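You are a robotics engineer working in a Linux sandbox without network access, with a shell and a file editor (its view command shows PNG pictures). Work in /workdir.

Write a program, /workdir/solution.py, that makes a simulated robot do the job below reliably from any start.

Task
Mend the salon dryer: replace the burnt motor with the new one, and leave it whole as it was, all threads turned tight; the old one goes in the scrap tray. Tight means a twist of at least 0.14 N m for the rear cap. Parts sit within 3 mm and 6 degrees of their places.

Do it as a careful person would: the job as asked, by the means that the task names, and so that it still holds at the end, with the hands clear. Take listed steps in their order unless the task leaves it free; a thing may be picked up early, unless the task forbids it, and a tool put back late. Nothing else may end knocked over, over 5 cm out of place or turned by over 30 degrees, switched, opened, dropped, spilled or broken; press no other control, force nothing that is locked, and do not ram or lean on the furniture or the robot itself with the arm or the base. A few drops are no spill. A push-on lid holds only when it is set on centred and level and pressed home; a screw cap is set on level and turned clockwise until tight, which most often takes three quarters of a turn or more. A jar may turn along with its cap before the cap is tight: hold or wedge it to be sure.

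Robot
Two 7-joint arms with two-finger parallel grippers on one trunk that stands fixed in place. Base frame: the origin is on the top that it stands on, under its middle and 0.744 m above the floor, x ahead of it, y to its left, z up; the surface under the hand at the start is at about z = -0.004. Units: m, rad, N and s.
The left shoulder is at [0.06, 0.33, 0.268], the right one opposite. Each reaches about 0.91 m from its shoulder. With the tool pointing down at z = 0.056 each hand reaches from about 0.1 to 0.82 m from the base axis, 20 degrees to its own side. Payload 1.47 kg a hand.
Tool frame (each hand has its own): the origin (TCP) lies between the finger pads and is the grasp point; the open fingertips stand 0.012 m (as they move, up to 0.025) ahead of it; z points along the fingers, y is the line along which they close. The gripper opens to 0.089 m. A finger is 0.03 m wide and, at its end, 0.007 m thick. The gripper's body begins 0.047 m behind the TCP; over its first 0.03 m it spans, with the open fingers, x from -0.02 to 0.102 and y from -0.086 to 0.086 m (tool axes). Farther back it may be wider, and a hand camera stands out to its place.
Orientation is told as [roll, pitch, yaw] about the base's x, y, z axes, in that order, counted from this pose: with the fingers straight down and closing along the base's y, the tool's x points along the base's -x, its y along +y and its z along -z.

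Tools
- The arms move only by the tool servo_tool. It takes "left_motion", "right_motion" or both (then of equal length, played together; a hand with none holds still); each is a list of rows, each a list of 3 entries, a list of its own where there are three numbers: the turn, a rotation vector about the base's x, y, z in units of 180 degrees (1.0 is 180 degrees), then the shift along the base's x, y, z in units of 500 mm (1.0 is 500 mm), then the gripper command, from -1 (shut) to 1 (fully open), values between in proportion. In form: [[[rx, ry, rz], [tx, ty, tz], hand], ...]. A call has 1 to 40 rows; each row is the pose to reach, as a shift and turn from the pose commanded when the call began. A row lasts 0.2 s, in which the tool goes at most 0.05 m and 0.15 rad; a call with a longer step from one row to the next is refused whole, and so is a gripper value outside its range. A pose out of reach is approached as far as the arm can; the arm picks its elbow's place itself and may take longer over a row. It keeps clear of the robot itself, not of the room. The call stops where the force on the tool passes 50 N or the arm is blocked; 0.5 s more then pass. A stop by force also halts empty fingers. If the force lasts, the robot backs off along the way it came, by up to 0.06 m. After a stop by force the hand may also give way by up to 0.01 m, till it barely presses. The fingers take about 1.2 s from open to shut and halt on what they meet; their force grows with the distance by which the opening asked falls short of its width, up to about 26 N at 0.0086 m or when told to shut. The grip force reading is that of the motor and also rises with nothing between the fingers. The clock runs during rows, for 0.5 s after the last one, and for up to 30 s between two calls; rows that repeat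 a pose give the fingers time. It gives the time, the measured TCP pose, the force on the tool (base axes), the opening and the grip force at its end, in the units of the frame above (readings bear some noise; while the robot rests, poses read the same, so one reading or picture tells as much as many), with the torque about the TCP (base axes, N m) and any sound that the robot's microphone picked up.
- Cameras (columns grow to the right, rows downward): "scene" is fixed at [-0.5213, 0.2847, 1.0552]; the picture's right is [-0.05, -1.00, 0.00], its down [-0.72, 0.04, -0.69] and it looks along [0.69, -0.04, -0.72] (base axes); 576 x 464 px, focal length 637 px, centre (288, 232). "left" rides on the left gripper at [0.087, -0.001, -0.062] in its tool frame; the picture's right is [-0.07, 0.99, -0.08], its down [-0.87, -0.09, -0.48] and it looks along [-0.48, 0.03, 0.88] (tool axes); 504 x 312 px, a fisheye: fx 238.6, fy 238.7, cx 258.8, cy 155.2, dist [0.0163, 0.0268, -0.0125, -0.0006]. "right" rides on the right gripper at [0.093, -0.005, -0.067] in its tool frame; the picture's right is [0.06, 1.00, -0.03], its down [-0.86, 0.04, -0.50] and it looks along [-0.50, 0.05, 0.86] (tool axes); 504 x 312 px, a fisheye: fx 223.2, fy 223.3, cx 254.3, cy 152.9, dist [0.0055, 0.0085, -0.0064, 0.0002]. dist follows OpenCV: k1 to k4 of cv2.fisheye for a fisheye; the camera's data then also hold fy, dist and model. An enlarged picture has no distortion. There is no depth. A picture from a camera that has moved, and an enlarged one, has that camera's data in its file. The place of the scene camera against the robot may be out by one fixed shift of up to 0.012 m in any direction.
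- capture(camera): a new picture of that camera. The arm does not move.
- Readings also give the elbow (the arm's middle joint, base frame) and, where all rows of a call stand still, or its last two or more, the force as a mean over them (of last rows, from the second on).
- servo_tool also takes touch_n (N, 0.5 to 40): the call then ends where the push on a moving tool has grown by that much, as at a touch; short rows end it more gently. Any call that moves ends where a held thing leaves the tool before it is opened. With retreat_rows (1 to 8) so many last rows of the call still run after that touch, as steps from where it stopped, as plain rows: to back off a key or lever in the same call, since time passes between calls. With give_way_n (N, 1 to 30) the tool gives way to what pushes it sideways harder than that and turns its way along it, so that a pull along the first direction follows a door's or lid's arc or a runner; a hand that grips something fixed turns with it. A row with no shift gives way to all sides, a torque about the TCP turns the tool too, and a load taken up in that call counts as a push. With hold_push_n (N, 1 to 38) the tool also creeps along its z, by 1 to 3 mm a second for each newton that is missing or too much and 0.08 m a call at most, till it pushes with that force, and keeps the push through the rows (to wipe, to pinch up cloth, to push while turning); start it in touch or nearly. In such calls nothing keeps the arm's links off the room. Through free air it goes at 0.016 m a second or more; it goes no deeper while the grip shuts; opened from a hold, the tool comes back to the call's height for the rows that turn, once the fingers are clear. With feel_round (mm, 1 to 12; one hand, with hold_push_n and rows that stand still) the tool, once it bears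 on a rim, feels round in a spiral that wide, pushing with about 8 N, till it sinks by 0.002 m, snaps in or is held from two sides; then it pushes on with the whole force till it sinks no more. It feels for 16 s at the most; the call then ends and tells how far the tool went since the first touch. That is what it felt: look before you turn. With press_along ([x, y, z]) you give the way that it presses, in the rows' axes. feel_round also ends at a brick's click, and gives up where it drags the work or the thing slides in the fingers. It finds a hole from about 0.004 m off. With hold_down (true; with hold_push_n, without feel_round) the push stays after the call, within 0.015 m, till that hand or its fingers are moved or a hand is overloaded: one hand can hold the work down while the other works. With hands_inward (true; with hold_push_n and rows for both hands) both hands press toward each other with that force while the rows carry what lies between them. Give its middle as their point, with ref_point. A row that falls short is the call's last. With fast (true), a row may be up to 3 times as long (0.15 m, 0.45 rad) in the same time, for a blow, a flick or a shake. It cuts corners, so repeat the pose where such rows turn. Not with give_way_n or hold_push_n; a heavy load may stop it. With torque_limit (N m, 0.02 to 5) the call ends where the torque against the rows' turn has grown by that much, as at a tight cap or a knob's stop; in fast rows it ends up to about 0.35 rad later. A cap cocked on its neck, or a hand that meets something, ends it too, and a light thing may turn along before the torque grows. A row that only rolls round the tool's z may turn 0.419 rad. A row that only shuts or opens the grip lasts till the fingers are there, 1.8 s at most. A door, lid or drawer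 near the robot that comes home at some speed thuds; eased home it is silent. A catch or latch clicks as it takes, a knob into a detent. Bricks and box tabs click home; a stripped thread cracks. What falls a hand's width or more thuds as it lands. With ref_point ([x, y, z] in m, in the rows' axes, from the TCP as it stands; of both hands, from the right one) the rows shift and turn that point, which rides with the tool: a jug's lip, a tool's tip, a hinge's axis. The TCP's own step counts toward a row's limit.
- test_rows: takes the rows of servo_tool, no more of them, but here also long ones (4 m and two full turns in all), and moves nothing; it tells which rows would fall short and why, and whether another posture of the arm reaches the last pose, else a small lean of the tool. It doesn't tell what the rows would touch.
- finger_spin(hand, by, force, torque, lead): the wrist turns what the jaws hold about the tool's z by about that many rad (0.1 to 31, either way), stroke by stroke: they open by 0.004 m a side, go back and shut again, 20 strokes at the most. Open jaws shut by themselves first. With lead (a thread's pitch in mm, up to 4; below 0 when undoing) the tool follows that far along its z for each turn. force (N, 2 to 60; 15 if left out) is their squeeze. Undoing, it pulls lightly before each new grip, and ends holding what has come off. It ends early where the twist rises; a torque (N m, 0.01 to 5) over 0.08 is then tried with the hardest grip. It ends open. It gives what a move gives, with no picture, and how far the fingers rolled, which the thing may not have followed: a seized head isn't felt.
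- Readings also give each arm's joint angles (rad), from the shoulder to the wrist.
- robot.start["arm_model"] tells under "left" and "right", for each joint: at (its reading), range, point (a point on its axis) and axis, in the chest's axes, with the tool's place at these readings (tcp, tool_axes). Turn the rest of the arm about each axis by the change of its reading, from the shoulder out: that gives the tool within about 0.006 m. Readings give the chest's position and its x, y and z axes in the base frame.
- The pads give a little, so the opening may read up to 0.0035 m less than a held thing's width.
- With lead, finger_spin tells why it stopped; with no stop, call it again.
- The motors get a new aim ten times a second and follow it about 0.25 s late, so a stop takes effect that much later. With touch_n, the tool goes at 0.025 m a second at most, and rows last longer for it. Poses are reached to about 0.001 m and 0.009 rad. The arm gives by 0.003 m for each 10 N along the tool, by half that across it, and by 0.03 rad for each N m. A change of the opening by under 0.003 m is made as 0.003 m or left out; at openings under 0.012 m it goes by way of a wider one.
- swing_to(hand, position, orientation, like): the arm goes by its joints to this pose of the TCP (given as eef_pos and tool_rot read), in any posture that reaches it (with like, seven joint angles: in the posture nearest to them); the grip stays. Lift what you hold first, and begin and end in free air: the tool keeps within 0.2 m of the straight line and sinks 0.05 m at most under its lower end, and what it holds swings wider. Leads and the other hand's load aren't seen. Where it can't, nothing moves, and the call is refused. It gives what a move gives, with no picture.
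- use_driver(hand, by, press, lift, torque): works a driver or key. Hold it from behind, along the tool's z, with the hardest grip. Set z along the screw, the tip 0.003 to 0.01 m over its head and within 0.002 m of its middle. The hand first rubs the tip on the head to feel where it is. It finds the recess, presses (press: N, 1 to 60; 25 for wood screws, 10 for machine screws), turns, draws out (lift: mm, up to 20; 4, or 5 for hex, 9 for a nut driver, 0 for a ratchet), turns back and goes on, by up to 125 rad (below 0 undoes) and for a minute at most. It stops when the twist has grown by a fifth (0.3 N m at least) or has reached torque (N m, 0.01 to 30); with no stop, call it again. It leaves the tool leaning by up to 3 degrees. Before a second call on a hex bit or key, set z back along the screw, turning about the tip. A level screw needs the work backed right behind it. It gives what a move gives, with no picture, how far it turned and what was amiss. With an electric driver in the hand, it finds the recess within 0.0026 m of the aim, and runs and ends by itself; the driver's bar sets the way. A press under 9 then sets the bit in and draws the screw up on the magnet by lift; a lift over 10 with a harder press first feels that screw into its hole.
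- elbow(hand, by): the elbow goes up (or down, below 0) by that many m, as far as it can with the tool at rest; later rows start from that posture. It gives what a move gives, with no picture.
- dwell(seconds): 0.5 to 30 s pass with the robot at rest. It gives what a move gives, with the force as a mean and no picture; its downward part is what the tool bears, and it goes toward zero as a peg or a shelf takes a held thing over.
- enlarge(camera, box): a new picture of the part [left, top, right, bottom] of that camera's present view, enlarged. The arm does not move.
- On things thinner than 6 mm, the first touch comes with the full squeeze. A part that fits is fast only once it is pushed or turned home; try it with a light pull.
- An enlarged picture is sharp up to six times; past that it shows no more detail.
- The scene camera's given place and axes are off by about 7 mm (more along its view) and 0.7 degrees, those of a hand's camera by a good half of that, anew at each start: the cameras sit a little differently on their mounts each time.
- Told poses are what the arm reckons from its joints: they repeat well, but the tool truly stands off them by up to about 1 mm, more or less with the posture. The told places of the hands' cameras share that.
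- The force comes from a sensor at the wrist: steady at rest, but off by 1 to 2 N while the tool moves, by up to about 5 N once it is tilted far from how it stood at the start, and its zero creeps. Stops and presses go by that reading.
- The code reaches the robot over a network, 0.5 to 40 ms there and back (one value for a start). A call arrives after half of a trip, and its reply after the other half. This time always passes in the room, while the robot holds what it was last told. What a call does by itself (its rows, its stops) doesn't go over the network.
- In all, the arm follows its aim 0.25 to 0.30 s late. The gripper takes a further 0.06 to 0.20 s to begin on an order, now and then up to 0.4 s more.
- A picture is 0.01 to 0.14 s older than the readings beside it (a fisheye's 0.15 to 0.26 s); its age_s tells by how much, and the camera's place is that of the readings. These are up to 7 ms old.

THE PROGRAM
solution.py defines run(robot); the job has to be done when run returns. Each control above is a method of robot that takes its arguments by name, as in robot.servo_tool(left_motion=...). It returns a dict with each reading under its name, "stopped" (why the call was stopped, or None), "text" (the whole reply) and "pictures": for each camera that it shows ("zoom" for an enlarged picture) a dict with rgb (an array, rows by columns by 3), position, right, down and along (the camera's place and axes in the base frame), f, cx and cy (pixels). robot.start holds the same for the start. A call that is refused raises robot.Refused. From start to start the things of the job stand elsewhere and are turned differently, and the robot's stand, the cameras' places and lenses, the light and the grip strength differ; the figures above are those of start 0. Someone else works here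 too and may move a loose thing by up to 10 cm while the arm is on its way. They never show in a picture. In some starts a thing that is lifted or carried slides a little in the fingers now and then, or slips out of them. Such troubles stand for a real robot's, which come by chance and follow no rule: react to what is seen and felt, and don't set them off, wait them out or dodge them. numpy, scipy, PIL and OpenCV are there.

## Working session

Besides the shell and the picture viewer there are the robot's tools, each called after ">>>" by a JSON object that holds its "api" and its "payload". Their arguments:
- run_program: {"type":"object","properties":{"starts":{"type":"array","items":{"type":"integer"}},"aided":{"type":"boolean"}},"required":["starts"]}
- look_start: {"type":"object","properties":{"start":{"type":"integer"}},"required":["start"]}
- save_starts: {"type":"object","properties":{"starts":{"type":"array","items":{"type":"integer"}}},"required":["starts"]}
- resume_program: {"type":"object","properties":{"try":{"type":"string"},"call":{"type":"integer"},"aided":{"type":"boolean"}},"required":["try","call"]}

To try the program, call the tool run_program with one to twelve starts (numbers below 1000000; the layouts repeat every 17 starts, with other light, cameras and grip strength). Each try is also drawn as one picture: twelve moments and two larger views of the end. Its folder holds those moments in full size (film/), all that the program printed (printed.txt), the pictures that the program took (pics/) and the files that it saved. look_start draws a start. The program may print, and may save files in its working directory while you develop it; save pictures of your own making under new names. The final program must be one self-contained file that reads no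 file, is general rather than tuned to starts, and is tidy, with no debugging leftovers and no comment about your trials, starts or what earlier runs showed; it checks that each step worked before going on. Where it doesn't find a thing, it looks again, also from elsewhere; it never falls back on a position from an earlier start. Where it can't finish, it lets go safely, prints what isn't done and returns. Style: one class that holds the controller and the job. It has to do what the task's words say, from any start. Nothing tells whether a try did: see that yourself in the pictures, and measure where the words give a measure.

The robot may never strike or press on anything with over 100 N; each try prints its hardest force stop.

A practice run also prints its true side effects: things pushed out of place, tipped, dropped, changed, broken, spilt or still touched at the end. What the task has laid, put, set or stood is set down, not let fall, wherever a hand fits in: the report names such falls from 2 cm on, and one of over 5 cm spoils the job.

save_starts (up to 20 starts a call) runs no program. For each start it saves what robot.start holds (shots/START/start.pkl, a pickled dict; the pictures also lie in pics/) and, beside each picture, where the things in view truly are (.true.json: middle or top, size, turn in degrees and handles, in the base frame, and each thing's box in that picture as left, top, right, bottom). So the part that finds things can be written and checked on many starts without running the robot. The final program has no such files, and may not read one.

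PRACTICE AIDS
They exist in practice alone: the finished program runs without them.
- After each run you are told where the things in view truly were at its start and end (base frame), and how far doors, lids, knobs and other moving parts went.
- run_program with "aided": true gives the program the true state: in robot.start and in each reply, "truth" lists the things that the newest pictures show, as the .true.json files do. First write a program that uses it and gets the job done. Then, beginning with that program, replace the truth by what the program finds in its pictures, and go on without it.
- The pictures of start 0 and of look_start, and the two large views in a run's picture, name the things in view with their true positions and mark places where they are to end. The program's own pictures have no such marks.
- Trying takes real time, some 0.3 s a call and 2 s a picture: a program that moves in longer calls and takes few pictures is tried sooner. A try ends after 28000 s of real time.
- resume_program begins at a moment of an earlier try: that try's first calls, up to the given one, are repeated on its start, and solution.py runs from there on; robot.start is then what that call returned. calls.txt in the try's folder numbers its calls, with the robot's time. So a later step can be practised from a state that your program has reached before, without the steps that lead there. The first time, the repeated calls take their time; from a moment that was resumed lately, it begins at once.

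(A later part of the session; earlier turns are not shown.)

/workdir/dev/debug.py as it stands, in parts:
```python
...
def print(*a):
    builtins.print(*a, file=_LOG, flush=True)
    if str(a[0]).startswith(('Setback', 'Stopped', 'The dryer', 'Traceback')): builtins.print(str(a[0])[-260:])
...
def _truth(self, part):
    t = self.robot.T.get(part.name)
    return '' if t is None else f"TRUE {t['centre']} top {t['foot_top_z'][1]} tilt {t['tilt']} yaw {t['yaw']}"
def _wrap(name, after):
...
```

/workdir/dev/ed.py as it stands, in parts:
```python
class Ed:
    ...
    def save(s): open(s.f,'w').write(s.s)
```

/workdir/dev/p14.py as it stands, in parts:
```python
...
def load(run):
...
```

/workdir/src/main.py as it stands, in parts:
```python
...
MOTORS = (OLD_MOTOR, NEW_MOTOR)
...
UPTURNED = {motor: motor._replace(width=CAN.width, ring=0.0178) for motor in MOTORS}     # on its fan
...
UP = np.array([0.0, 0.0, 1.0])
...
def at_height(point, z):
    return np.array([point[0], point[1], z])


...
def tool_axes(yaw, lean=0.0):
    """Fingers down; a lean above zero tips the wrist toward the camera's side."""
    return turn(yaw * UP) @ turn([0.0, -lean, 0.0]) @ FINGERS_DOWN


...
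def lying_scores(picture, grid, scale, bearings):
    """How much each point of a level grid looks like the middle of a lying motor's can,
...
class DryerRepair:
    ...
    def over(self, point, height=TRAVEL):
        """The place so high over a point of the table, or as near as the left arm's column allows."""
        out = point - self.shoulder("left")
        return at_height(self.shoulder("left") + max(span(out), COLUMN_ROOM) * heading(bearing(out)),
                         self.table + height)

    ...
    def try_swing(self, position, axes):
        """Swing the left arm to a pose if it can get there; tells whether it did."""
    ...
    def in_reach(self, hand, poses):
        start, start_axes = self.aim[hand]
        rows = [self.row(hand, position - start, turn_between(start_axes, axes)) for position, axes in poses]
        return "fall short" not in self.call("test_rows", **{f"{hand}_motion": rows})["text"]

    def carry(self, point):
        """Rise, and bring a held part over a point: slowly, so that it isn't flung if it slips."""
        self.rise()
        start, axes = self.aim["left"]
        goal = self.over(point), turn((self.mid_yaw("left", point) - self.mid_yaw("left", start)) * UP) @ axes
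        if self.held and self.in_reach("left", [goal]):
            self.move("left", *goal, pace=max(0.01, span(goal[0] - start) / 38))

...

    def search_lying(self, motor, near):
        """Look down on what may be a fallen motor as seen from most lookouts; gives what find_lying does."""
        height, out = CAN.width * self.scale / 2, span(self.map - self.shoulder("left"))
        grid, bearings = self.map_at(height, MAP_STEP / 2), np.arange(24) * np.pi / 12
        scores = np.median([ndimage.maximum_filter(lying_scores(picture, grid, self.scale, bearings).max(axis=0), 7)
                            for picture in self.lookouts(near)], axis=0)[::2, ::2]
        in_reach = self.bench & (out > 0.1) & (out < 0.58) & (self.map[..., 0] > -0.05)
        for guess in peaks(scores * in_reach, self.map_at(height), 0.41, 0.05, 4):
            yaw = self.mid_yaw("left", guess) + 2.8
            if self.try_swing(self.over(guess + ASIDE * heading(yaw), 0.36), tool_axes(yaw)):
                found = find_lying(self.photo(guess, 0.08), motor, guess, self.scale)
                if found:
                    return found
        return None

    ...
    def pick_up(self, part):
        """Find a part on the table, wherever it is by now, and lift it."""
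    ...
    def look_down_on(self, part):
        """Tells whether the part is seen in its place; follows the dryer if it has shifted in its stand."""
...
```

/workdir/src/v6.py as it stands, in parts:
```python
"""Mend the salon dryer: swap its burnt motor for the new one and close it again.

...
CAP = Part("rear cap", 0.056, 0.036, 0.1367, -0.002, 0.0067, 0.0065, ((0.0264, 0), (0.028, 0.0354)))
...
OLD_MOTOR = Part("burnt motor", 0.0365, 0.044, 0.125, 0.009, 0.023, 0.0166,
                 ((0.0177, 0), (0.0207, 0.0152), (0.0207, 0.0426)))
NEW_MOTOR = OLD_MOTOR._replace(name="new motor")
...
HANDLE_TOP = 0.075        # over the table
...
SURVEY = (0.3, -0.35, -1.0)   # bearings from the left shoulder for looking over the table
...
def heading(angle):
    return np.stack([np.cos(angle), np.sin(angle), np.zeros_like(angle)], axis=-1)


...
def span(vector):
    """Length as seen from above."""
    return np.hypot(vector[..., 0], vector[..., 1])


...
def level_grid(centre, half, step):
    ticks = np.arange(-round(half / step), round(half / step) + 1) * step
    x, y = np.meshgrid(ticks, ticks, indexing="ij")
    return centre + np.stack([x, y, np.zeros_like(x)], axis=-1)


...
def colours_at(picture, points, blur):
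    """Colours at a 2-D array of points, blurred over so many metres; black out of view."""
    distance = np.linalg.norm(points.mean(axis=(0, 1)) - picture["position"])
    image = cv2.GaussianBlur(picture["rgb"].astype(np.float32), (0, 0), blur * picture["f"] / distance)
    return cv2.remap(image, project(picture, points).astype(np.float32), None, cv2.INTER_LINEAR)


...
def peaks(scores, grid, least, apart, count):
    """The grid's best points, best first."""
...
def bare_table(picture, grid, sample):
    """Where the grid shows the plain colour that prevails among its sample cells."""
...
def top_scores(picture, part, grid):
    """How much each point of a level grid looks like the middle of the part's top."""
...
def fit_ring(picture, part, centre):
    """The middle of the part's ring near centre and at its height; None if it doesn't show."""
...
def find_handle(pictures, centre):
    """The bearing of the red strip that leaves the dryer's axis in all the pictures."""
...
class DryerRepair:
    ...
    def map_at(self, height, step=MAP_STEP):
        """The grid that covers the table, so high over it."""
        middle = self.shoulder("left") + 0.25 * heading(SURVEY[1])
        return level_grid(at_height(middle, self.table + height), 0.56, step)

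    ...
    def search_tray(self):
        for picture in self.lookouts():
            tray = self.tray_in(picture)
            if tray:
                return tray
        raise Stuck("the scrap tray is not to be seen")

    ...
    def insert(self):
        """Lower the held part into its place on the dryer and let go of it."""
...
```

```bash
cd /workdir && ls runs/049_start203/ && ls runs/049_start203/pics | head -100 | tr '\n' ' ' && grep -n -E "enlarge|capture" runs/049_start203/calls.txt | head -40
```

```text
calls.txt
film
film.png
pics
printed.txt
solution.py
000_left.json 000_left.png 000_right.json 000_right.png 000_scene.json 000_scene.png 007_left.json 007_left.png 010_left.json 010_left.png 014_left.json 014_left.png 017_left.json 017_left.png 019_zoom.json 019_zoom.png 023_zoom.json 023_zoom.png 026_zoom.json 026_zoom.png 030_zoom.json 030_zoom.png 034_zoom.json 034_zoom.png 038_zoom.json 038_zoom.png 046_zoom.json 046_zoom.png 052_left.json 052_left.png 095_left.json 095_left.png 142_zoom.json 142_zoom.png 149_left.json 149_left.png 172_left.json 172_left.png 184_zoom.json 184_zoom.png 186_left.json 186_left.png 189_zoom.json 189_zoom.png 191_left.json 191_left.png 195_zoom.json 195_zoom.png 197_left.json 197_left.png 203_left.json 203_left.png 208_zoom.json 208_zoom.png 214_left.json 214_left.png 216_zoom.json 216_zoom.png 218_zoom.json 218_zoom.png 220_zoom.json 220_zoom.png 222_zoom.json 222_zoom.png 224_zoom.json 224_zoom.png 226_zoom.json 226_zoom.png 228_zoom.json 228_zoom.png 230_zoom.json 230_zoom.png 232_zoom.json 232_zoom.png 235_left.json 235_left.png 237_zoom.json 237_zoom.png 239_zoom.json 239_zoom.png 241_zoom.json 241_zoom.png 244_zoom.json 244_zoom.png 246_zoom.json 246_zoom.png 248_zoom.json 248_zoom.png 250_zoom.json 250_zoom.png 252_zoom.json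 252_zoom.png 254_zoom.json 254_zoom.png 257_left.json 257_left.png 259_zoom.json 259_zoom.png 261_zoom.json 261_zoom.png 6:6 9.4 s capture
9:9 11.8 s capture
12:12 14.3 s capture
15:15 16.4 s capture
17:17 17.4 s enlarge
20:20 20.9 s enlarge
23:23 23.1 s enlarge
26:26 25.2 s enlarge
29:29 31.7 s enlarge
32:32 35.8 s enlarge
39:39 46.7 s enlarge
44:44 50.8 s capture
75:75 140.3 s capture
115:115 216.6 s enlarge
121:121 227.6 s capture
141:141 270.6 s capture
152:152 295.4 s enlarge
154:154 296.5 s capture
157:157 300.0 s enlarge
159:159 301.0 s capture
162:162 306.2 s enlarge
164:164 307.2 s capture
170:170 314.2 s capture
175:175 318.4 s enlarge
180:180 323.3 s capture
182:182 324.4 s enlarge
184:184 325.5 s enlarge
186:186 326.5 s enlarge
188:188 327.6 s enlarge
190:190 328.6 s enlarge
192:192 329.7 s enlarge
194:194 330.7 s enlarge
196:196 331.8 s enlarge
198:198 332.8 s enlarge
201:201 335.4 s capture
203:203 336.5 s enlarge
205:205 337.6 s enlarge
207:207 338.6 s enlarge
209:209 339.7 s enlarge
211:211 340.7 s enlarge
```

View /workdir/runs/049_start203/film.png

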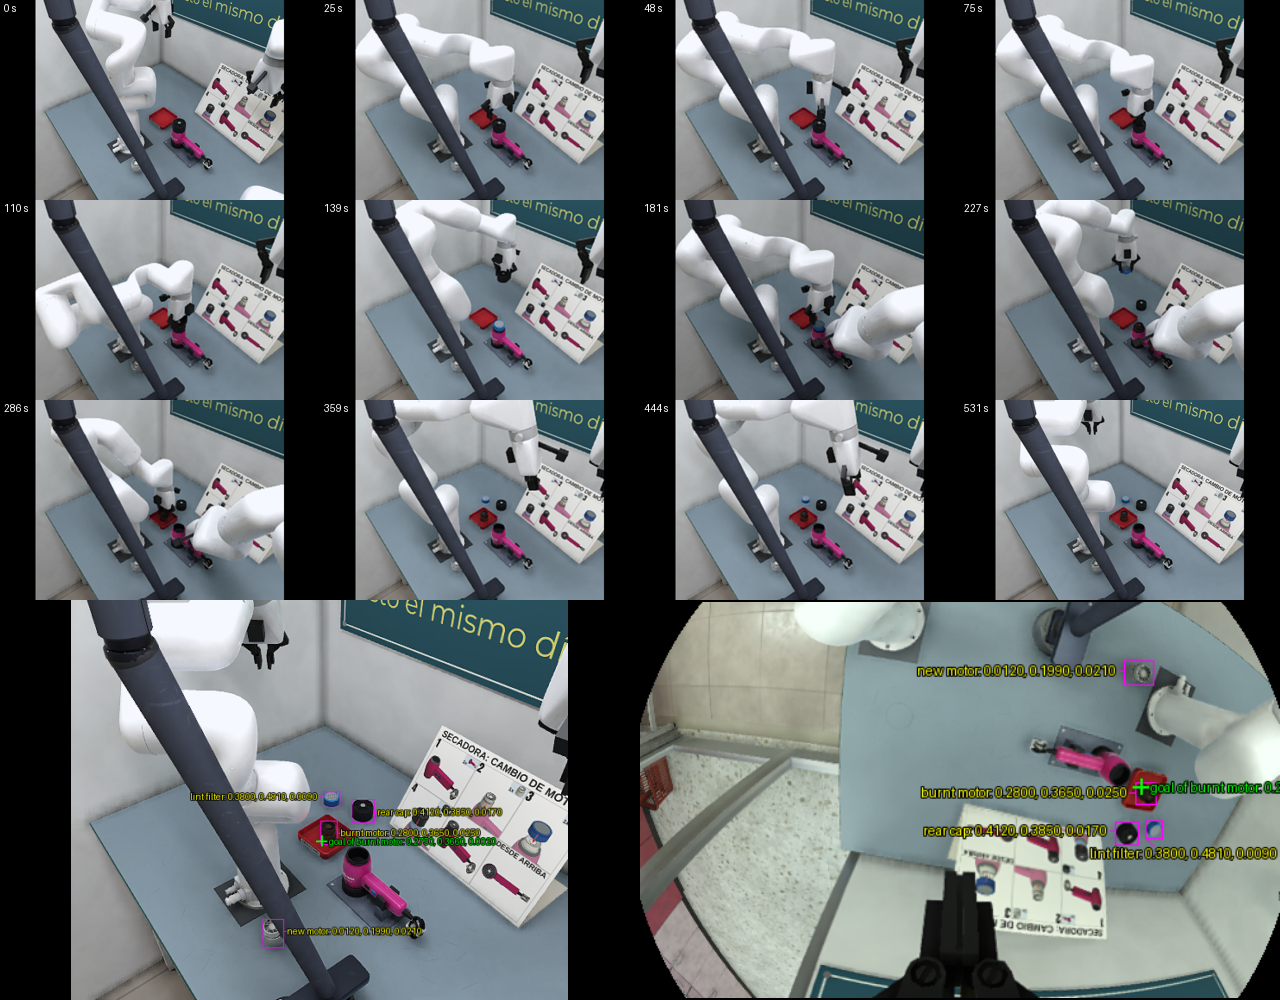

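```bash
cd /workdir && cat runs/049_start203/pics/184_zoom.json; cat dev/p14.py | head -30; cat > dev/p24.py <<'E'
import sys, json, numpy as np, cv2
sys.path.insert(0,'src'); import main as M
from PIL import Image
def pic(path):
    d=json.load(open(path+'.json')); p={k:(np.array(v) if isinstance(v,list) else v) for k,v in d.items()}
    p['rgb']=np.array(Image.open(path+'.png').convert('RGB')); return p
if __name__=='__main__':
    ims=[]
    for n in ('142','184','189','195','208'):
        p=pic(f'runs/049_start203/pics/{n}_zoom'); ims.append(cv2.resize(p['rgb'],(400,400)))
    Image.fromarray(np.hstack(ims)).save('view/a.png')
E
python dev/p24.py
```

```text
{"position": [0.3698, 0.3739, 0.2814], "right": [0.2248, -0.9739, -0.0303], "down": [-0.8696, -0.2146, 0.4448], "along": [-0.4397, -0.0736, -0.8951], "f": 755.5, "cx": 268.3, "cy": 358.9, "age_s": 0.255}import sys,pickle,glob,time,collections;sys.path.insert(0,'src')
from main import *
class U(pickle.Unpickler):
    def find_class(s,m,n):
        if n=='Part': return lambda *a: a
        return super().find_class(m,n)
def load(run):
    P=U(open(f'{run}/pics.pkl','rb')).load()
    s=object.__new__(DryerRepair);s.table=0;s.shoulder=lambda h:np.array([0.06,0.33,0])
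    s.map=level_grid(np.array([0.06,0.33,0])+0.25*heading(SURVEY[1]),0.56,0.004)
    pictures=[p['pic'] for p in P[:3]];self=s
    middle = span(self.map - self.map.mean(axis=(0, 1)) + 0.08 * heading(SURVEY[1])) < 0.25
    votes = np.sum([bare_table(picture, self.map_at(0), middle) for picture in pictures], axis=0)
    patches, _ = ndimage.label(ndimage.binary_opening(votes > 0, iterations=2))
    self.bare = patches == 1 + np.bincount(patches[middle], minlength=2)[1:].argmax()
    self.free = self.bare & (votes > 1)
    cells = 0.09 / grid_step(self.map)
    self.bench = ndimage.distance_transform_edt(ndimage.distance_transform_edt(~self.bare) <= cells) > cells
    return s,P
if __name__=='__main__':
  for run in sorted(sum([glob.glob(g) for g in sys.argv[1:]],[])):
    s,P=load(run);part=NEW_MOTOR;out=[]
    for i,p in enumerate(P):
        if not (i<3 or p['who'][-1]=='lookouts' and 'search_part' in p['who']) or 'new motor' not in p['T']: continue
        s.table=P[-1]['table'];T=np.array(p['T']['new motor']['centre'])
        r = span(level_grid(0.0, 0.06, grid_step(s.map)))
        clutter = ~bare_table(p['pic'], s.map_at(part.height / 2), s.free)
        inland=(ndimage.distance_transform_edt(s.bench)*0.004>0.02)&(span(s.map-[0.06,0.33,0])<0.7)
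        res=[]
        for w,least,apart in((1,0.2,0.06),(0.5,0.4,0.06)):
```

View /workdir/view/a.png

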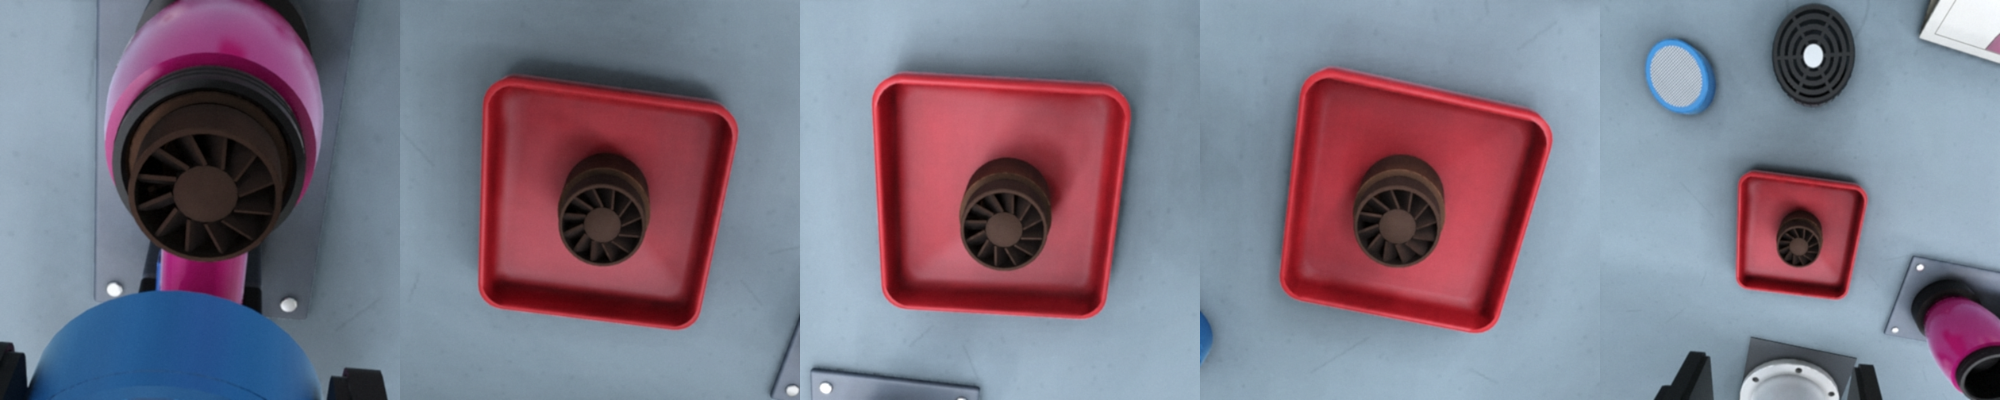

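```bash
cd /workdir && cat > /tmp/a.py <<'E'
import sys; sys.path.insert(0,'dev'); from p24 import *
for n in ('184','189','195','208'):
    p=pic(f'runs/049_start203/pics/{n}_zoom')
    guess=np.array([0.28,0.365,0.048]); part=M.OLD_MOTOR
    grid = M.level_grid(guess, 0.05 + 0.028, 0.0007)
    scores = M.top_scores(p, part, grid) * (M.span(grid - guess) < 0.05)
    for peak in M.peaks(scores, grid, 0.42, 0.01, 4):
        top=M.fit_ring(p,part,peak)
        c=M.colours_at(p, peak+0.003*M.heading(np.arange(16)*np.pi/8)[None],0.001).mean(axis=(0,1))
        print(n, scores.max().round(2), peak, top, c, c[0]/c[2])
E
python /tmp/a.py; ls runs | wc -l; du -sh runs; ls runs/*/pics.pkl | wc -l; df -h . | tail -1; nproc
```

```text
184 0.78 [0.2807 0.365  0.048 ] [0.28042169 0.36528195 0.048     ] [72.92762  56.838165 51.61864 ] 1.4128156
189 0.75 [0.2786 0.365  0.048 ] [0.27907012 0.36517481 0.048     ] [87.28804  68.5459   62.429535] 1.398185
195 0.75 [0.2807 0.3629 0.048 ] [0.28073971 0.36346995 0.048     ] [86.47681  67.82664  61.651478] 1.402672
208 0.82 [0.2807 0.3657 0.048 ] [0.28077175 0.36541777 0.048     ] [85.42948  66.92056  61.061523] 1.3990722
176
12G	runs
114
/dev/vda        252G   14G   68G  17% /
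2
```

```bash
cd /workdir && cat > dev/p25.py <<'E'
import sys; sys.path.insert(0,'dev'); from p14 import *
out=[]
circle=heading(np.arange(16)*np.pi/8)
for run in sorted(glob.glob('runs/*/pics.pkl')):
    try: P=U(open(run,'rb')).load()
    except Exception as e: continue
    rec={'run':run.split('/')[1]}
    for p in P:
        if not isinstance(p,dict) or 'T' not in p or not p.get('args'): continue
        if p['pic'].get('model')=='fisheye': continue
        held=p.get('held',[None])[0]
        for part in (CAP,OLD_MOTOR,NEW_MOTOR):
            t=p['T'].get(part.name)
            if t is None or t['tilt']>5 or held==part.name: continue
            if part is CAP and (len(rec.get(part.name,[]))>7): continue
            if len(rec.get(part.name,[]))>9: continue
            g=np.array([*t['centre'][:2],t['foot_top_z'][1]])
            if span(g-p['args'][0])>0.04: continue
            grid=level_grid(g,0.036,0.0007); sc=top_scores(p['pic'],part,grid)*(span(grid-g)<0.008)
            pk=peaks(sc,grid,0.42,0.01,1)
            if not pk: continue
            top=fit_ring(p['pic'],part,pk[0])
            if top is None: continue
            c=colours_at(p['pic'],top+0.003*circle[None],0.001).mean(axis=(0,1))
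            ring=colours_at(p['pic'],top+np.array([0.012,0.016,0.02,0.024])[:,None,None]*circle[None],0.001).mean(axis=(0,1))
            rec.setdefault(part.name,[]).append((c,ring,p.get('who',[''])[-2:]))
    out.append(rec)
pickle.dump(out,open('/tmp/colours.pkl','wb'))
E
time python dev/p25.py; cat > /tmp/b.py <<'E'
import pickle,numpy as np
R=pickle.load(open('/tmp/colours.pkl','rb'))
for r in R:
    s=r['run'].ljust(14)
    for k in ('rear cap','burnt motor','new motor'):
        if k in r:
            c=np.array([x[0] for x in r[k]]); q=c[:,0]/c[:,2]
            s+=f" | {q.min():.2f}-{q.max():.2f} L{c.mean(1).min():4.0f}-{c.mean(1).max():4.0f}"
        else: s+=' | '+' '*20
    if len(r)>2: print(s)
E
python /tmp/b.py
```

```text
018_start3     | 0.98-1.05 L 160- 253 | 1.65-1.65 L  53-  53 | 0.99-1.05 L 161- 227
019_start0     | 0.98-1.03 L 178- 255 | 1.58-1.58 L  51-  51 | 1.00-1.05 L 175- 248
019_start4     | 0.91-0.98 L 143- 229 | 1.58-1.58 L  52-  52 | 0.95-0.98 L 153- 234
019_start5     | 1.00-1.11 L 145- 238 | 1.85-1.85 L  47-  47 | 1.01-1.09 L 143- 254
019_start6     | 1.00-1.16 L 135- 254 | 1.85-1.85 L  48-  48 | 1.12-1.17 L 123- 205
028_start0     | 0.97-1.03 L 173- 254 | 1.61-1.63 L  42-  47 | 1.00-1.05 L 173- 228
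028_start1     | 1.00-1.10 L 141- 254 | 1.79-1.82 L  41-  54 | 1.07-1.11 L 151- 213
028_start13    | 0.99-1.13 L 167- 255 | 1.73-1.75 L  46-  53 |                     
028_start14    | 0.91-0.97 L 129- 240 | 1.57-1.57 L  36-  40 | 0.95-0.98 L 127- 228
028_start16    | 0.98-1.09 L 148- 253 | 1.84-1.90 L  38-  53 |                     
028_start2     | 1.01-1.14 L 121- 221 | 1.83-1.90 L  34-  50 | 1.04-1.15 L 153- 201
028_start7     | 1.00-1.11 L 156- 252 | 1.76-1.84 L  44-  47 | 1.09-1.13 L 151- 220
028_start9     | 0.95-1.06 L 161- 255 | 1.71-1.79 L  41-  56 | 1.00-1.10 L 120- 255
029_start10    | 1.00-1.16 L 165- 255 | 2.01-2.04 L  42-  61 | 1.03-1.16 L  88- 251
029_start11    | 1.00-1.14 L 142- 254 | 1.89-1.95 L  38-  42 |                     
029_start12    | 1.00-1.13 L 141- 254 | 1.87-1.87 L  48-  54 | 1.04-1.09 L 202- 249
029_start13    | 0.99-1.13 L 164- 255 | 1.74-1.75 L  46-  51 | 1.00-1.10 L 181- 254
029_start14    | 0.91-0.97 L 129- 232 | 1.57-1.57 L  36-  40 | 0.94-1.00 L 117- 207
029_start16    | 0.98-1.09 L 147- 253 | 1.86-1.91 L  37-  51 | 1.08-1.11 L 149- 205
029_start18    | 1.00-1.10 L 171- 253 | 1.77-1.82 L  42-  74 | 1.00-1.09 L 203- 255
029_start7     | 1.00-1.11 L 155- 252 | 1.75-1.83 L  45-  50 | 1.09-1.13 L 145- 235
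029_start8     | 1.04-1.17 L 139- 248 | 1.88-1.93 L  34-  46 | 1.11-1.14 L 152- 232
030_start10    | 1.00-1.16 L 163- 255 | 2.01-2.04 L  42-  62 | 1.02-1.16 L 211- 253
030_start11    | 1.00-1.14 L 143- 254 | 1.92-1.94 L  35-  42 | 1.10-1.15 L 156- 222
030_start13    | 0.99-1.11 L 169- 255 | 1.74-1.76 L  45-  49 | 1.04-1.10 L 186- 246
030_start14    | 0.91-0.98 L 124- 238 | 1.58-1.58 L  34-  40 | 0.94-1.00 L 111- 222
030_start15    | 0.87-0.96 L 126- 242 | 1.51-1.56 L  37-  40 | 0.92-0.94 L 119- 215
030_start17    | 1.00-1.10 L 147- 255 | 1.74-1.75 L  41-  54 | 1.08-1.12 L 181- 238
030_start3     | 0.97-1.04 L 155- 245 | 1.67-1.69 L  42-  50 | 1.00-1.03 L 165- 234
030_start4     | 0.91-0.99 L 133- 224 | 1.62-1.70 L  32-  48 | 0.95-0.98 L 169- 213
030_start5     | 0.99-1.10 L 140- 247 | 1.86-1.88 L  37-  50 | 1.00-1.09 L 150- 254
030_start6     | 1.03-1.16 L 135- 238 | 1.85-1.95 L  32-  49 | 1.09-1.19 L 108- 212
031_start100   | 1.01-1.21 L 122- 253 | 2.15-2.20 L  35-  40 | 1.15-1.21 L 124- 234
031_start101   | 0.92-1.02 L 136- 253 | 1.69-1.81 L  35-  50 | 0.99-1.01 L 139- 216
031_start102   | 0.98-1.06 L 150- 240 | 1.94-1.94 L  37-  37 | 1.01-1.04 L 219- 254
031_start103   | 0.94-1.02 L 164- 251 | 1.57-1.72 L  44-  70 | 0.99-1.04 L 180- 245
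031_start104   | 1.00-1.10 L 153- 254 | 1.79-1.85 L  37-  58 | 1.02-1.10 L 171- 236
031_start105   | 1.03-1.14 L 138- 238 | 1.83-1.85 L  32-  33 | 1.09-1.13 L 134- 196
031_start106   | 0.92-1.00 L 137- 255 | 1.51-1.64 L  28-  53 | 0.97-1.02 L 144- 230
031_start107   | 1.00-1.09 L 160- 254 | 1.63-1.64 L  42-  51 | 1.04-1.09 L 149- 236
031_start108   | 0.93-1.02 L 164- 255 | 1.63-1.74 L  43-  59 | 0.97-1.06 L 167- 254
031_start109   | 0.99-1.11 L 160- 247 | 1.82-1.87 L  43-  57 | 1.03-1.08 L 188- 242
031_start110   | 1.02-1.13 L 132- 210 | 1.79-1.83 L  36-  45 | 1.07-1.11 L 132- 210
031_start111   | 0.97-1.10 L 145- 246 | 1.72-1.74 L  35-  53 | 1.02-1.14 L 174- 231
032_start10    | 1.00-1.16 L 162- 255 | 1.97-2.04 L  42-  70 | 1.00-1.17 L 187- 254
032_start12    | 0.99-1.10 L 153- 254 | 1.82-1.92 L  38-  60 | 1.05-1.09 L 196- 239
032_start15    | 0.87-0.96 L 124- 242 | 1.45-1.55 L  34-  50 | 0.91-0.94 L 118- 216
032_start2     | 1.02-1.11 L 128- 216 | 1.75-1.94 L  30-  53 | 1.02-1.15 L 154- 224
032_start3     | 0.97-1.04 L 155- 244 | 1.58-1.68 L  42-  61 | 0.98-1.04 L 168- 250
032_start8     | 1.04-1.18 L 131- 248 | 1.82-1.93 L  34-  54 | 1.03-1.15 L 139- 252
033_start10    | 1.00-1.16 L 163- 255 | 1.94-2.04 L  42-  73 | 1.00-1.17 L 200- 254
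033_start102   | 0.98-1.06 L 150- 240 | 1.94-1.94 L  37-  37 | 1.03-1.09 L 169- 247
033_start11    | 1.00-1.14 L 143- 254 | 1.89-1.89 L  36-  36 | 1.10-1.16 L 131- 226
033_start2     | 1.02-1.10 L 129- 216 | 1.93-1.93 L  31-  31 | 1.02-1.15 L 151- 210
033_start5     | 1.00-1.10 L 140- 238 | 1.88-1.88 L  37-  37 | 1.03-1.08 L 156- 250
033_start8     | 1.04-1.18 L 131- 248 | 1.93-1.93 L  34-  34 | 1.11-1.15 L 148- 232
034_start102   | 0.98-1.06 L 153- 254 | 1.84-1.94 L  37-  49 | 1.03-1.10 L 175- 244
034_start108   | 0.93-1.02 L 163- 254 | 1.63-1.75 L  40-  59 | 0.97-1.02 L 142- 248
036_start102   | 0.98-1.00 L 111- 242 |                      | 1.03-1.05 L 186- 230
037_start102   | 0.98-1.00 L 113- 242 | 1.85-1.93 L  29-  40 | 1.03-1.10 L 137- 217
038_start112   | 1.00-1.11 L 137- 255 | 1.82-1.93 L  35-  61 | 1.01-1.10 L 150- 253
038_start113   | 1.02-1.16 L 162- 253 | 1.89-2.04 L  25-  65 | 1.02-1.12 L 156- 253
038_start114   | 0.91-1.03 L 136- 239 | 1.60-1.75 L  22-  60 | 0.93-1.00 L 160- 242
038_start115   | 0.97-1.06 L 152- 254 | 1.50-1.56 L  31-  64 | 1.00-1.04 L 174- 254
038_start121   | 1.00-1.11 L 141- 254 | 1.69-1.78 L  22-  62 | 1.07-1.12 L 150- 229
038_start123   | 1.02-1.15 L 136- 252 | 1.93-2.15 L  25-  63 | 1.03-1.16 L 161- 252
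038_start126   | 0.94-1.04 L 152- 233 | 1.56-1.92 L  20-  53 | 0.98-1.00 L 181- 228
039_start130   | 0.99-1.17 L 157- 252 | 1.88-1.92 L  34-  52 | 1.10-1.14 L 148- 234
039_start131   | 0.90-1.00 L 191- 255 | 1.51-1.63 L  45-  61 | 0.96-1.01 L 208- 255
039_start132   | 1.03-1.17 L 128- 252 | 1.90-1.92 L  32-  36 | 1.10-1.13 L 135- 202
039_start133   | 1.00-1.11 L 171- 254 | 1.76-1.79 L  54-  64 | 1.01-1.11 L 194- 251
039_start134   | 1.03-1.15 L 137- 246 | 2.22-2.22 L  36-  36 | 1.09-1.11 L 204- 240
039_start135   | 1.00-1.19 L 154- 254 | 1.86-1.88 L  35-  56 | 1.16-1.19 L 158- 214
039_start136   | 1.00-1.09 L 127- 255 | 1.69-1.70 L  35-  39 | 1.04-1.11 L 165- 230
039_start137   | 0.95-1.10 L 169- 254 | 1.82-1.84 L  44-  64 | 1.00-1.12 L 178- 255
039_start138   | 1.00-1.11 L 151- 254 | 1.92-1.95 L  35-  53 | 1.02-1.11 L 164- 241
039_start139   | 1.01-1.18 L 153- 253 | 1.98-2.04 L  40-  44 | 1.12-1.18 L 144- 221
039_start140   | 1.03-1.17 L 116- 234 | 1.95-2.02 L  30-  44 | 1.14-1.18 L 137- 222
039_start141   | 1.00-1.13 L 138- 235 | 1.72-1.78 L  35-  47 | 1.03-1.10 L 145- 226
040_start142   | 0.93-1.02 L 125- 243 | 1.67-1.67 L  31-  31 | 0.97-0.98 L 212- 241
040_start143   | 0.99-1.07 L 153- 237 | 1.66-1.84 L  20-  52 | 1.03-1.09 L 165- 233
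040_start144   | 1.02-1.14 L 149- 239 | 1.76-1.86 L  41-  63 | 1.00-1.04 L 228- 255
040_start145   | 0.96-1.09 L 114- 246 | 1.72-1.81 L  28-  54 | 1.05-1.05 L 209- 233
042_start142   | 0.93-1.03 L 124- 243 | 1.56-1.69 L  28-  54 | 0.97-0.98 L 214- 232
042_start144   | 1.02-1.14 L 148- 238 | 1.74-1.85 L  40-  68 | 1.00-1.04 L 237- 254
042_start146   | 1.03-1.14 L 121- 238 | 1.76-1.82 L  30-  57 | 1.10-1.11 L 209- 238
042_start147   | 1.00-1.15 L 155- 255 | 1.65-1.75 L  39-  71 | 1.00-1.09 L 238- 255
043_start134   | 1.05-1.15 L 103- 204 | 2.17-2.32 L  28-  33 | 1.11-1.12 L 179- 201
047_start153   | 1.01-1.10 L 139- 244 | 1.85-1.88 L  37-  41 | 1.06-1.15 L 148- 235
047_start154   | 0.99-1.08 L 161- 253 | 1.65-1.79 L  41-  63 | 1.05-1.09 L 182- 235
047_start155   | 0.98-1.07 L 124- 254 | 1.69-1.71 L  28-  45 | 1.03-1.08 L 133- 218
047_start159   | 0.98-1.06 L 133- 254 | 1.61-1.65 L  39-  42 | 1.01-1.06 L 152- 246
047_start160   | 1.00-1.12 L 152- 255 | 1.76-1.83 L  38-  48 | 1.08-1.16 L 166- 225
047_start162   | 0.87-0.96 L 123- 237 | 1.46-1.48 L  27-  46 | 0.93-0.96 L 127- 210
047_start164   | 0.96-1.11 L 139- 244 | 1.65-1.65 L  32-  45 | 1.02-1.05 L 141- 218
047_start169   | 0.89-0.97 L 130- 251 | 1.73-1.87 L  34-  56 | 0.96-1.04 L 150- 242
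048_start156   | 1.03-1.16 L 163- 238 | 1.69-1.87 L  34-  62 | 1.05-1.10 L 199- 246
048_start157   | 0.93-1.01 L 136- 248 | 1.90-1.90 L  32-  32 | 0.98-0.99 L 202- 241
048_start158   | 0.94-1.05 L 113- 204 | 1.71-1.71 L  31-  31 |                     
048_start161   | 0.95-1.06 L 141- 231 | 1.50-1.59 L  31-  55 | 1.01-1.05 L 158- 233
048_start163   | 0.99-1.10 L 145- 247 | 1.77-1.77 L  33-  33 | 1.04-1.06 L 227- 249
048_start165   | 1.01-1.29 L 147- 254 | 2.34-2.48 L  21-  43 | 1.12-1.24 L 211- 244
048_start166   | 1.00-1.15 L 161- 255 | 1.77-1.84 L  46-  57 | 1.00-1.07 L 247- 255
048_start167   | 0.98-1.04 L 144- 246 | 1.56-1.66 L  28-  50 | 1.03-1.07 L 125- 222
048_start170   | 0.92-1.00 L 172- 255 | 1.51-1.58 L  31-  67 | 0.97-1.00 L 234- 255
048_start171   | 0.98-1.08 L 121- 227 | 1.69-1.82 L  30-  55 | 1.04-1.07 L 186- 226
048_start172   | 1.08-1.20 L 110- 229 | 2.19-2.42 L  25-  51 | 1.17-1.24 L 126- 197
real	1m0.647s
user	0m56.418s
sys	0m3.690s
```

```bash
cd /workdir && cat > /tmp/e.py <<'E'
import sys; sys.path.insert(0,'dev'); from ed import Ed
e=Ed()
e.rep('''    """Tells whether the part is a motor and the colour round the point is that of the other one."""
    circle = (0.019 if part in UPTURNED.values() else 0.003) * heading(np.arange(16) * np.pi / 8)
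    red, _, blue = colours_at(picture, point + circle[None], 0.001).mean(axis=(0, 1))
    ruled_out = NEW_MOTOR if red > 1.45 * blue else OLD_MOTOR
''','''    """Tells whether the part is a motor and the colour round the point is that of the other one:
    the burnt motor is dark and brown, the new one bright and grey."""
    circle = (0.019 if part in UPTURNED.values() else 0.003) * heading(np.arange(16) * np.pi / 8)
    red, green, blue = colours_at(picture, point + circle[None], 0.001).mean(axis=(0, 1))
    ruled_out = NEW_MOTOR if red > 1.35 * blue * (green / 100) ** 0.25 else OLD_MOTOR
''')
e.rep('''        self.pick_up(part)
        self.look_down_on(beneath)
        self.insert()''','''        self.look_down_on(beneath)
        self.pick_up(part)
        self.insert()''')
e.rep('''            path = [(point, tool_axes(yaw, lean)) for point in (entry, at_height(target, entry[2]), target - 0.003 * UP)]
            if self.try_swing(self.over(entry), tool_axes(yaw)) and self.in_reach("left", path):
''','''            poses = [(point, tool_axes(yaw, lean)) for point in path]
            if self.try_swing(self.over(entry), tool_axes(yaw)) and self.in_reach("left", poses):
''')
e.rep('''        self.carry(entry)
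        for yaw, lean in sorted''','''        path = entry, at_height(target, entry[2]), target - 0.003 * UP
        self.carry(entry)
        for yaw, lean in sorted''')
e.rep('''        in_reach = self.bench & (out > 0.1) & (out < 0.58) & (self.map[..., 0] > -0.05)
        for guess in peaks(scores * in_reach,''','''        usable = self.bench & (out > 0.1) & (out < 0.58) & (self.map[..., 0] > -0.05)
        for guess in peaks(scores * usable,''')
e.save()
E
python /tmp/e.py; awk 'length>120{print FILENAME": "FNR": "length}' src/main.py
cat > dev/p26.py <<'E'
# colour of lying / upturned motors
import sys; sys.path.insert(0,'dev'); from p14 import *
circle=heading(np.arange(16)*np.pi/8)
for run in sorted(glob.glob('runs/0[34]*/pics.pkl')):
    try: P=U(open(run,'rb')).load()
    except Exception as e: continue
    rec={}
    for p in P:
        if not isinstance(p,dict) or 'T' not in p or not p.get('args') or p['pic'].get('model')=='fisheye': continue
        held=p.get('held',[None])[0]
        for part in MOTORS:
            t=p['T'].get(part.name)
            if t is None or t['tilt']<60 or held==part.name: continue
            up=t['tilt']>170
            g=np.array([*t['centre'][:2],t['foot_top_z'][1] if up else t['centre'][2]])
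            if span(g-p['args'][0])>0.03: continue
            if up:
                grid=level_grid(g,0.036,0.0007); sc=top_scores(p['pic'],UPTURNED[part],grid)*(span(grid-g)<0.008)
                pk=peaks(sc,grid,0.42,0.01,1)
                top=fit_ring(p['pic'],UPTURNED[part],pk[0]) if pk else None
                if top is None: continue
                c=colours_at(p['pic'],top+0.019*circle[None],0.001).mean(axis=(0,1))
            else:
                if p['who'][-1]!='search_lying': continue
                grid, bearings = level_grid(g, 0.07, 0.001), np.radians(np.arange(0, 360, 6))
                scores = lying_scores(p['pic'], grid, p['scale'], bearings) * (span(grid - g) < 0.026)
                way, row, column = np.unravel_index(scores.argmax(), scores.shape)
                c=colours_at(p['pic'],grid[row,column]+0.003*circle[None],0.001).mean(axis=(0,1))
            rec.setdefault((part.name,'up' if up else 'lying'),[]).append(f"{c[0]/c[2]/(c[1]/100)**0.25:.2f}({c[0]/c[2]:.2f},{c[1]:.0f})")
    for k,v in rec.items(): print(run.split('/')[1],k,*v[:5])
E
python dev/p26.py
```

```text
036_start102 ('burnt motor', 'lying') 3.03(2.65,59) 3.01(2.64,59)
037_start102 ('burnt motor', 'lying') 2.87(2.58,66)
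038_start113 ('burnt motor', 'lying') 2.76(2.67,88)
038_start113 ('new motor', 'lying') 0.84(1.06,254)
038_start114 ('burnt motor', 'lying') 2.73(2.43,62)
038_start114 ('new motor', 'lying') 0.80(0.96,205)
038_start115 ('burnt motor', 'lying') 2.03(1.92,81)
038_start115 ('new motor', 'lying') 0.83(1.02,226)
038_start121 ('new motor', 'lying') 0.88(1.08,228)
038_start123 ('burnt motor', 'lying') 3.05(2.80,71)
038_start123 ('new motor', 'lying') 0.91(1.13,232)
038_start126 ('burnt motor', 'lying') 3.00(2.49,48) 2.83(2.35,48)
038_start126 ('new motor', 'lying') 0.84(0.99,190)
039_start134 ('burnt motor', 'up') 3.01(2.66,61) 3.86(3.23,49) 3.66(3.10,51) 2.55(2.31,67) 3.45(3.11,66)
040_start142 ('burnt motor', 'lying') 2.38(2.16,68)
040_start142 ('burnt motor', 'up') 1.60(1.40,58) 1.87(1.64,59) 1.81(1.60,62) 1.68(1.54,71) 1.76(1.58,65)
040_start143 ('burnt motor', 'lying') 2.53(2.28,66) 2.69(2.33,57)
040_start143 ('new motor', 'lying') 0.88(1.03,184) 0.86(1.03,205)
040_start144 ('burnt motor', 'lying') 2.46(2.34,82) 2.56(2.39,76)
040_start144 ('burnt motor', 'up') 1.85(1.74,79) 1.97(1.86,80) 1.86(1.74,77) 1.85(1.74,79) 2.03(1.89,75)
040_start144 ('new motor', 'lying') 0.85(1.04,229)
040_start144 ('new motor', 'up') 0.90(1.07,194) 0.86(1.03,201) 0.87(1.04,206) 0.86(1.05,216) 0.86(1.03,207)
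040_start145 ('burnt motor', 'lying') 2.79(2.47,61) 2.72(2.39,60)
040_start145 ('burnt motor', 'up') 2.15(1.85,55) 2.53(2.16,53) 2.52(2.16,54) 2.40(2.04,52) 2.46(2.14,58)
040_start145 ('new motor', 'lying') 0.91(1.07,189) 0.88(1.07,217)
040_start145 ('new motor', 'up') 0.92(1.05,170) 0.94(1.07,165) 0.94(1.08,169) 0.90(1.06,193) 0.94(1.07,172)
042_start142 ('burnt motor', 'lying') 2.45(2.15,59) 2.53(2.14,51)
042_start142 ('burnt motor', 'up') 1.59(1.39,59) 1.93(1.66,55) 1.81(1.60,61) 1.64(1.53,76) 1.80(1.58,59)
042_start142 ('new motor', 'lying') 0.82(0.98,209) 0.82(0.99,214)
042_start142 ('new motor', 'up') 0.83(0.96,177) 0.83(0.97,187) 0.80(0.96,208) 0.81(0.96,194) 0.80(0.96,207)
042_start144 ('burnt motor', 'lying') 2.39(2.33,91) 2.49(2.35,80)
042_start144 ('burnt motor', 'up') 1.75(1.63,74) 1.85(1.74,79) 1.86(1.74,78) 1.79(1.73,86) 1.83(1.73,81)
042_start144 ('new motor', 'lying') 0.79(1.00,255) 0.90(1.10,225)
042_start144 ('new motor', 'up') 0.89(1.06,204) 0.84(1.03,219) 0.87(1.04,206) 0.88(1.05,199) 0.86(1.03,206)
042_start146 ('burnt motor', 'lying') 2.63(2.36,65) 2.51(2.25,64)
042_start146 ('burnt motor', 'up') 1.98(1.72,58) 2.12(1.95,71) 2.11(1.94,71) 2.30(1.99,56) 2.20(1.97,65)
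042_start146 ('new motor', 'lying') 0.94(1.13,211) 0.92(1.13,225)
042_start146 ('new motor', 'up') 0.93(1.10,196) 0.93(1.12,205) 0.92(1.12,218) 0.94(1.12,202) 0.95(1.12,192)
042_start147 ('burnt motor', 'lying') 2.22(2.11,81) 2.37(2.11,63)
042_start147 ('burnt motor', 'up') 1.81(1.66,72) 2.07(1.91,73) 1.96(1.87,84) 1.90(1.85,91) 2.08(1.90,69)
042_start147 ('new motor', 'lying') 0.83(1.05,255) 0.89(1.10,234)
042_start147 ('new motor', 'up') 0.89(1.08,220) 0.83(1.02,232) 0.82(1.01,235) 0.82(1.02,239) 0.88(1.08,224)
043_start134 ('burnt motor', 'up') 3.46(2.82,44) 4.06(3.29,43) 2.84(2.39,50) 3.90(3.17,44) 4.08(3.37,47)
043_start134 ('burnt motor', 'lying') 4.45(3.58,42) 4.17(3.44,46)
048_start156 ('burnt motor', 'lying') 2.46(2.32,79)
048_start165 ('burnt motor', 'lying') 3.59(3.24,66) 3.81(3.33,59)
048_start166 ('burnt motor', 'lying') 2.38(2.31,89)
048_start167 ('new motor', 'lying') 0.88(1.06,208)
048_start170 ('burnt motor', 'up') 1.86(1.78,85) 1.84(1.73,77) 1.81(1.71,81) 2.02(1.85,70) 1.88(1.72,70)
048_start170 ('burnt motor', 'lying') 2.12(2.02,83)
048_start170 ('new motor', 'up') 0.81(0.99,218) 0.80(0.98,223) 0.80(0.99,229) 0.81(0.99,227) 0.81(0.99,232)
048_start171 ('burnt motor', 'up') 2.03(1.81,63) 1.91(1.73,68) 1.99(1.77,63) 2.03(1.80,63) 1.82(1.67,71)
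048_start171 ('burnt motor', 'lying') 2.44(2.23,70)
048_start171 ('new motor', 'lying') 0.89(1.06,196)
```

```bash
cd /workdir && cat > dev/p27.py <<'E'
# robustness of the survey to extra colour casts
import sys; sys.path.insert(0,'dev'); from p14 import *
VAR={'none':(1,1,1),'blue':(0.9,1,1.1),'red':(1.1,1,0.9),'green':(1,1.07,1),'mag':(1,0.93,1),'dark':(0.7,0.7,0.7),'bright':(1.25,1.25,1.25)}
def cast(pic,g): return {**pic,'rgb':np.clip(pic['rgb']*np.array(g),0,255).astype(np.uint8)}
seen=set()
for run in sorted(glob.glob('runs/0[34]*/pics.pkl'),reverse=True):
    st=run.split('/')[1].split('_')[1]
    if st in seen or int(st[5:])%2!=int(sys.argv[1]): continue
    P=U(open(run,'rb')).load()
    if len(P)<12 or P[0]['who'][-1]!='survey': continue
    seen.add(st)
    T=P[10]['T']; res={}
    for name,g in VAR.items():
        s=object.__new__(DryerRepair);s.table=0;s.shoulder=lambda h:np.array([0.06,0.33,0]); s.map=s.map_at(0); self=s
        pictures=[cast(p['pic'],g) for p in P[:3]]
        middle = span(self.map - self.map.mean(axis=(0, 1)) + 0.08 * heading(SURVEY[1])) < 0.25
        votes = np.sum([bare_table(picture, self.map_at(0), middle) for picture in pictures], axis=0)
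        patches, _ = ndimage.label(ndimage.binary_opening(votes > 0, iterations=2))
        self.bare = patches == 1 + np.bincount(patches[middle], minlength=2)[1:].argmax()
        self.free = self.bare & (votes > 1)
        s.table=P[11]['table']
        h=find_handle(pictures, at_height(np.array(T['rear cap']['centre']), self.table + HANDLE_TOP - 0.015))
        trays=[t for t in map(s.tray_in,pictures) if t]
        tr=max(trays,key=lambda t:t[1]) if trays else None
        dh=abs((np.degrees(h)-T['salon dryer']['yaw']+180)%360-180)
        dt=-1 if tr is None else 1000*span(tr[0]-np.array(T['scrap tray']['centre']))
        res[name]=(self.free.sum(),dh,dt,len(trays))
    n0=res['none'][0]
    print(st.ljust(9),' | '.join(f"{k[:2]} {v[0]/n0:.2f} {v[1]:.0f} {v[2]:2.0f}/{v[3]}"+('!' if v[1]>6 or not 0<=v[2]<15 or not .75<v[0]/n0<1.3 else ' ') for k,v in res.items()),flush=True)
E
(OMP_NUM_THREADS=1 timeout 560 python dev/p27.py 0 > /tmp/c0.txt 2>&1 &) ; OMP_NUM_THREADS=1 timeout 560 python dev/p27.py 1 > /tmp/c1.txt 2>&1; sleep 5; cat /tmp/c0.txt /tmp/c1.txt | wc -l; grep -h '!' /tmp/c0.txt /tmp/c1.txt; head -5 /tmp/c0.txt; tail -3 /tmp/c1.txt
```

```text
69
start134  no 1.00 98  4/2! | bl 1.00 97  4/1! | re 1.00 98  4/3! | gr 1.00 98  4/2! | ma 1.00 98  4/3! | da 1.00 98  4/1! | br 1.00 98  4/3!
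start102  no 1.00 101  6/1! | bl 1.00 101  6/1! | re 1.00 100  6/3! | gr 1.00 100  6/1! | ma 1.00 100  6/1! | da 1.00 101  6/1! | br 1.00 101  6/1!
start135  no 1.00 3  9/3  | bl 1.00 3 16/3! | re 1.00 3 10/3  | gr 1.00 3 10/3  | ma 1.00 3 11/3  | da 1.00 3 10/3  | br 1.00 3  9/3 
start172  no 1.00 2  9/3  | bl 1.00 2  9/3  | re 1.00 2  9/3  | gr 1.00 2  9/3  | ma 1.00 2  9/3  | da 1.00 2  9/3  | br 1.00 2  9/3 
start170  no 1.00 1  7/3  | bl 1.00 1  7/3  | re 1.00 1  7/3  | gr 1.00 1  7/3  | ma 1.00 1  7/3  | da 1.00 1  7/3  | br 1.00 1  7/3 
start166  no 1.00 1  5/3  | bl 1.00 0  5/3  | re 1.00 1  1/3  | gr 1.00 1  5/3  | ma 1.00 1  1/3  | da 1.00 1  5/3  | br 1.00 0  5/3 
start158  no 1.00 2 10/3  | bl 1.00 2 11/3  | re 1.00 2 11/3  | gr 1.00 2 10/3  | ma 1.00 2 11/3  | da 1.00 2 10/3  | br 1.00 2 10/3 
start156  no 1.00 0  5/3  | bl 1.00 0  5/3  | re 1.00 0  5/3  | gr 1.00 0  5/3  | ma 1.00 0  5/3  | da 1.00 0  6/3  | br 1.00 0  5/3 
start101  no 1.00 0  3/2  | bl 1.00 0  3/2  | re 1.00 0  3/2  | gr 1.00 0  3/2  | ma 1.00 0  3/2  | da 1.00 0  3/2  | br 1.00 0  3/2 
start17   no 1.00 2  2/3  | bl 1.01 2  2/3  | re 0.95 2  2/3  | gr 1.02 2  3/3  | ma 0.98 2  2/3  | da 1.02 2  3/3  | br 0.97 2  2/3 
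start13   no 1.00 3  5/3  | bl 1.00 3  6/3  | re 1.00 3  5/3  | gr 1.00 3  6/3  | ma 1.00 3  5/3  | da 1.00 3  5/3  | br 0.99 3  5/3 
```

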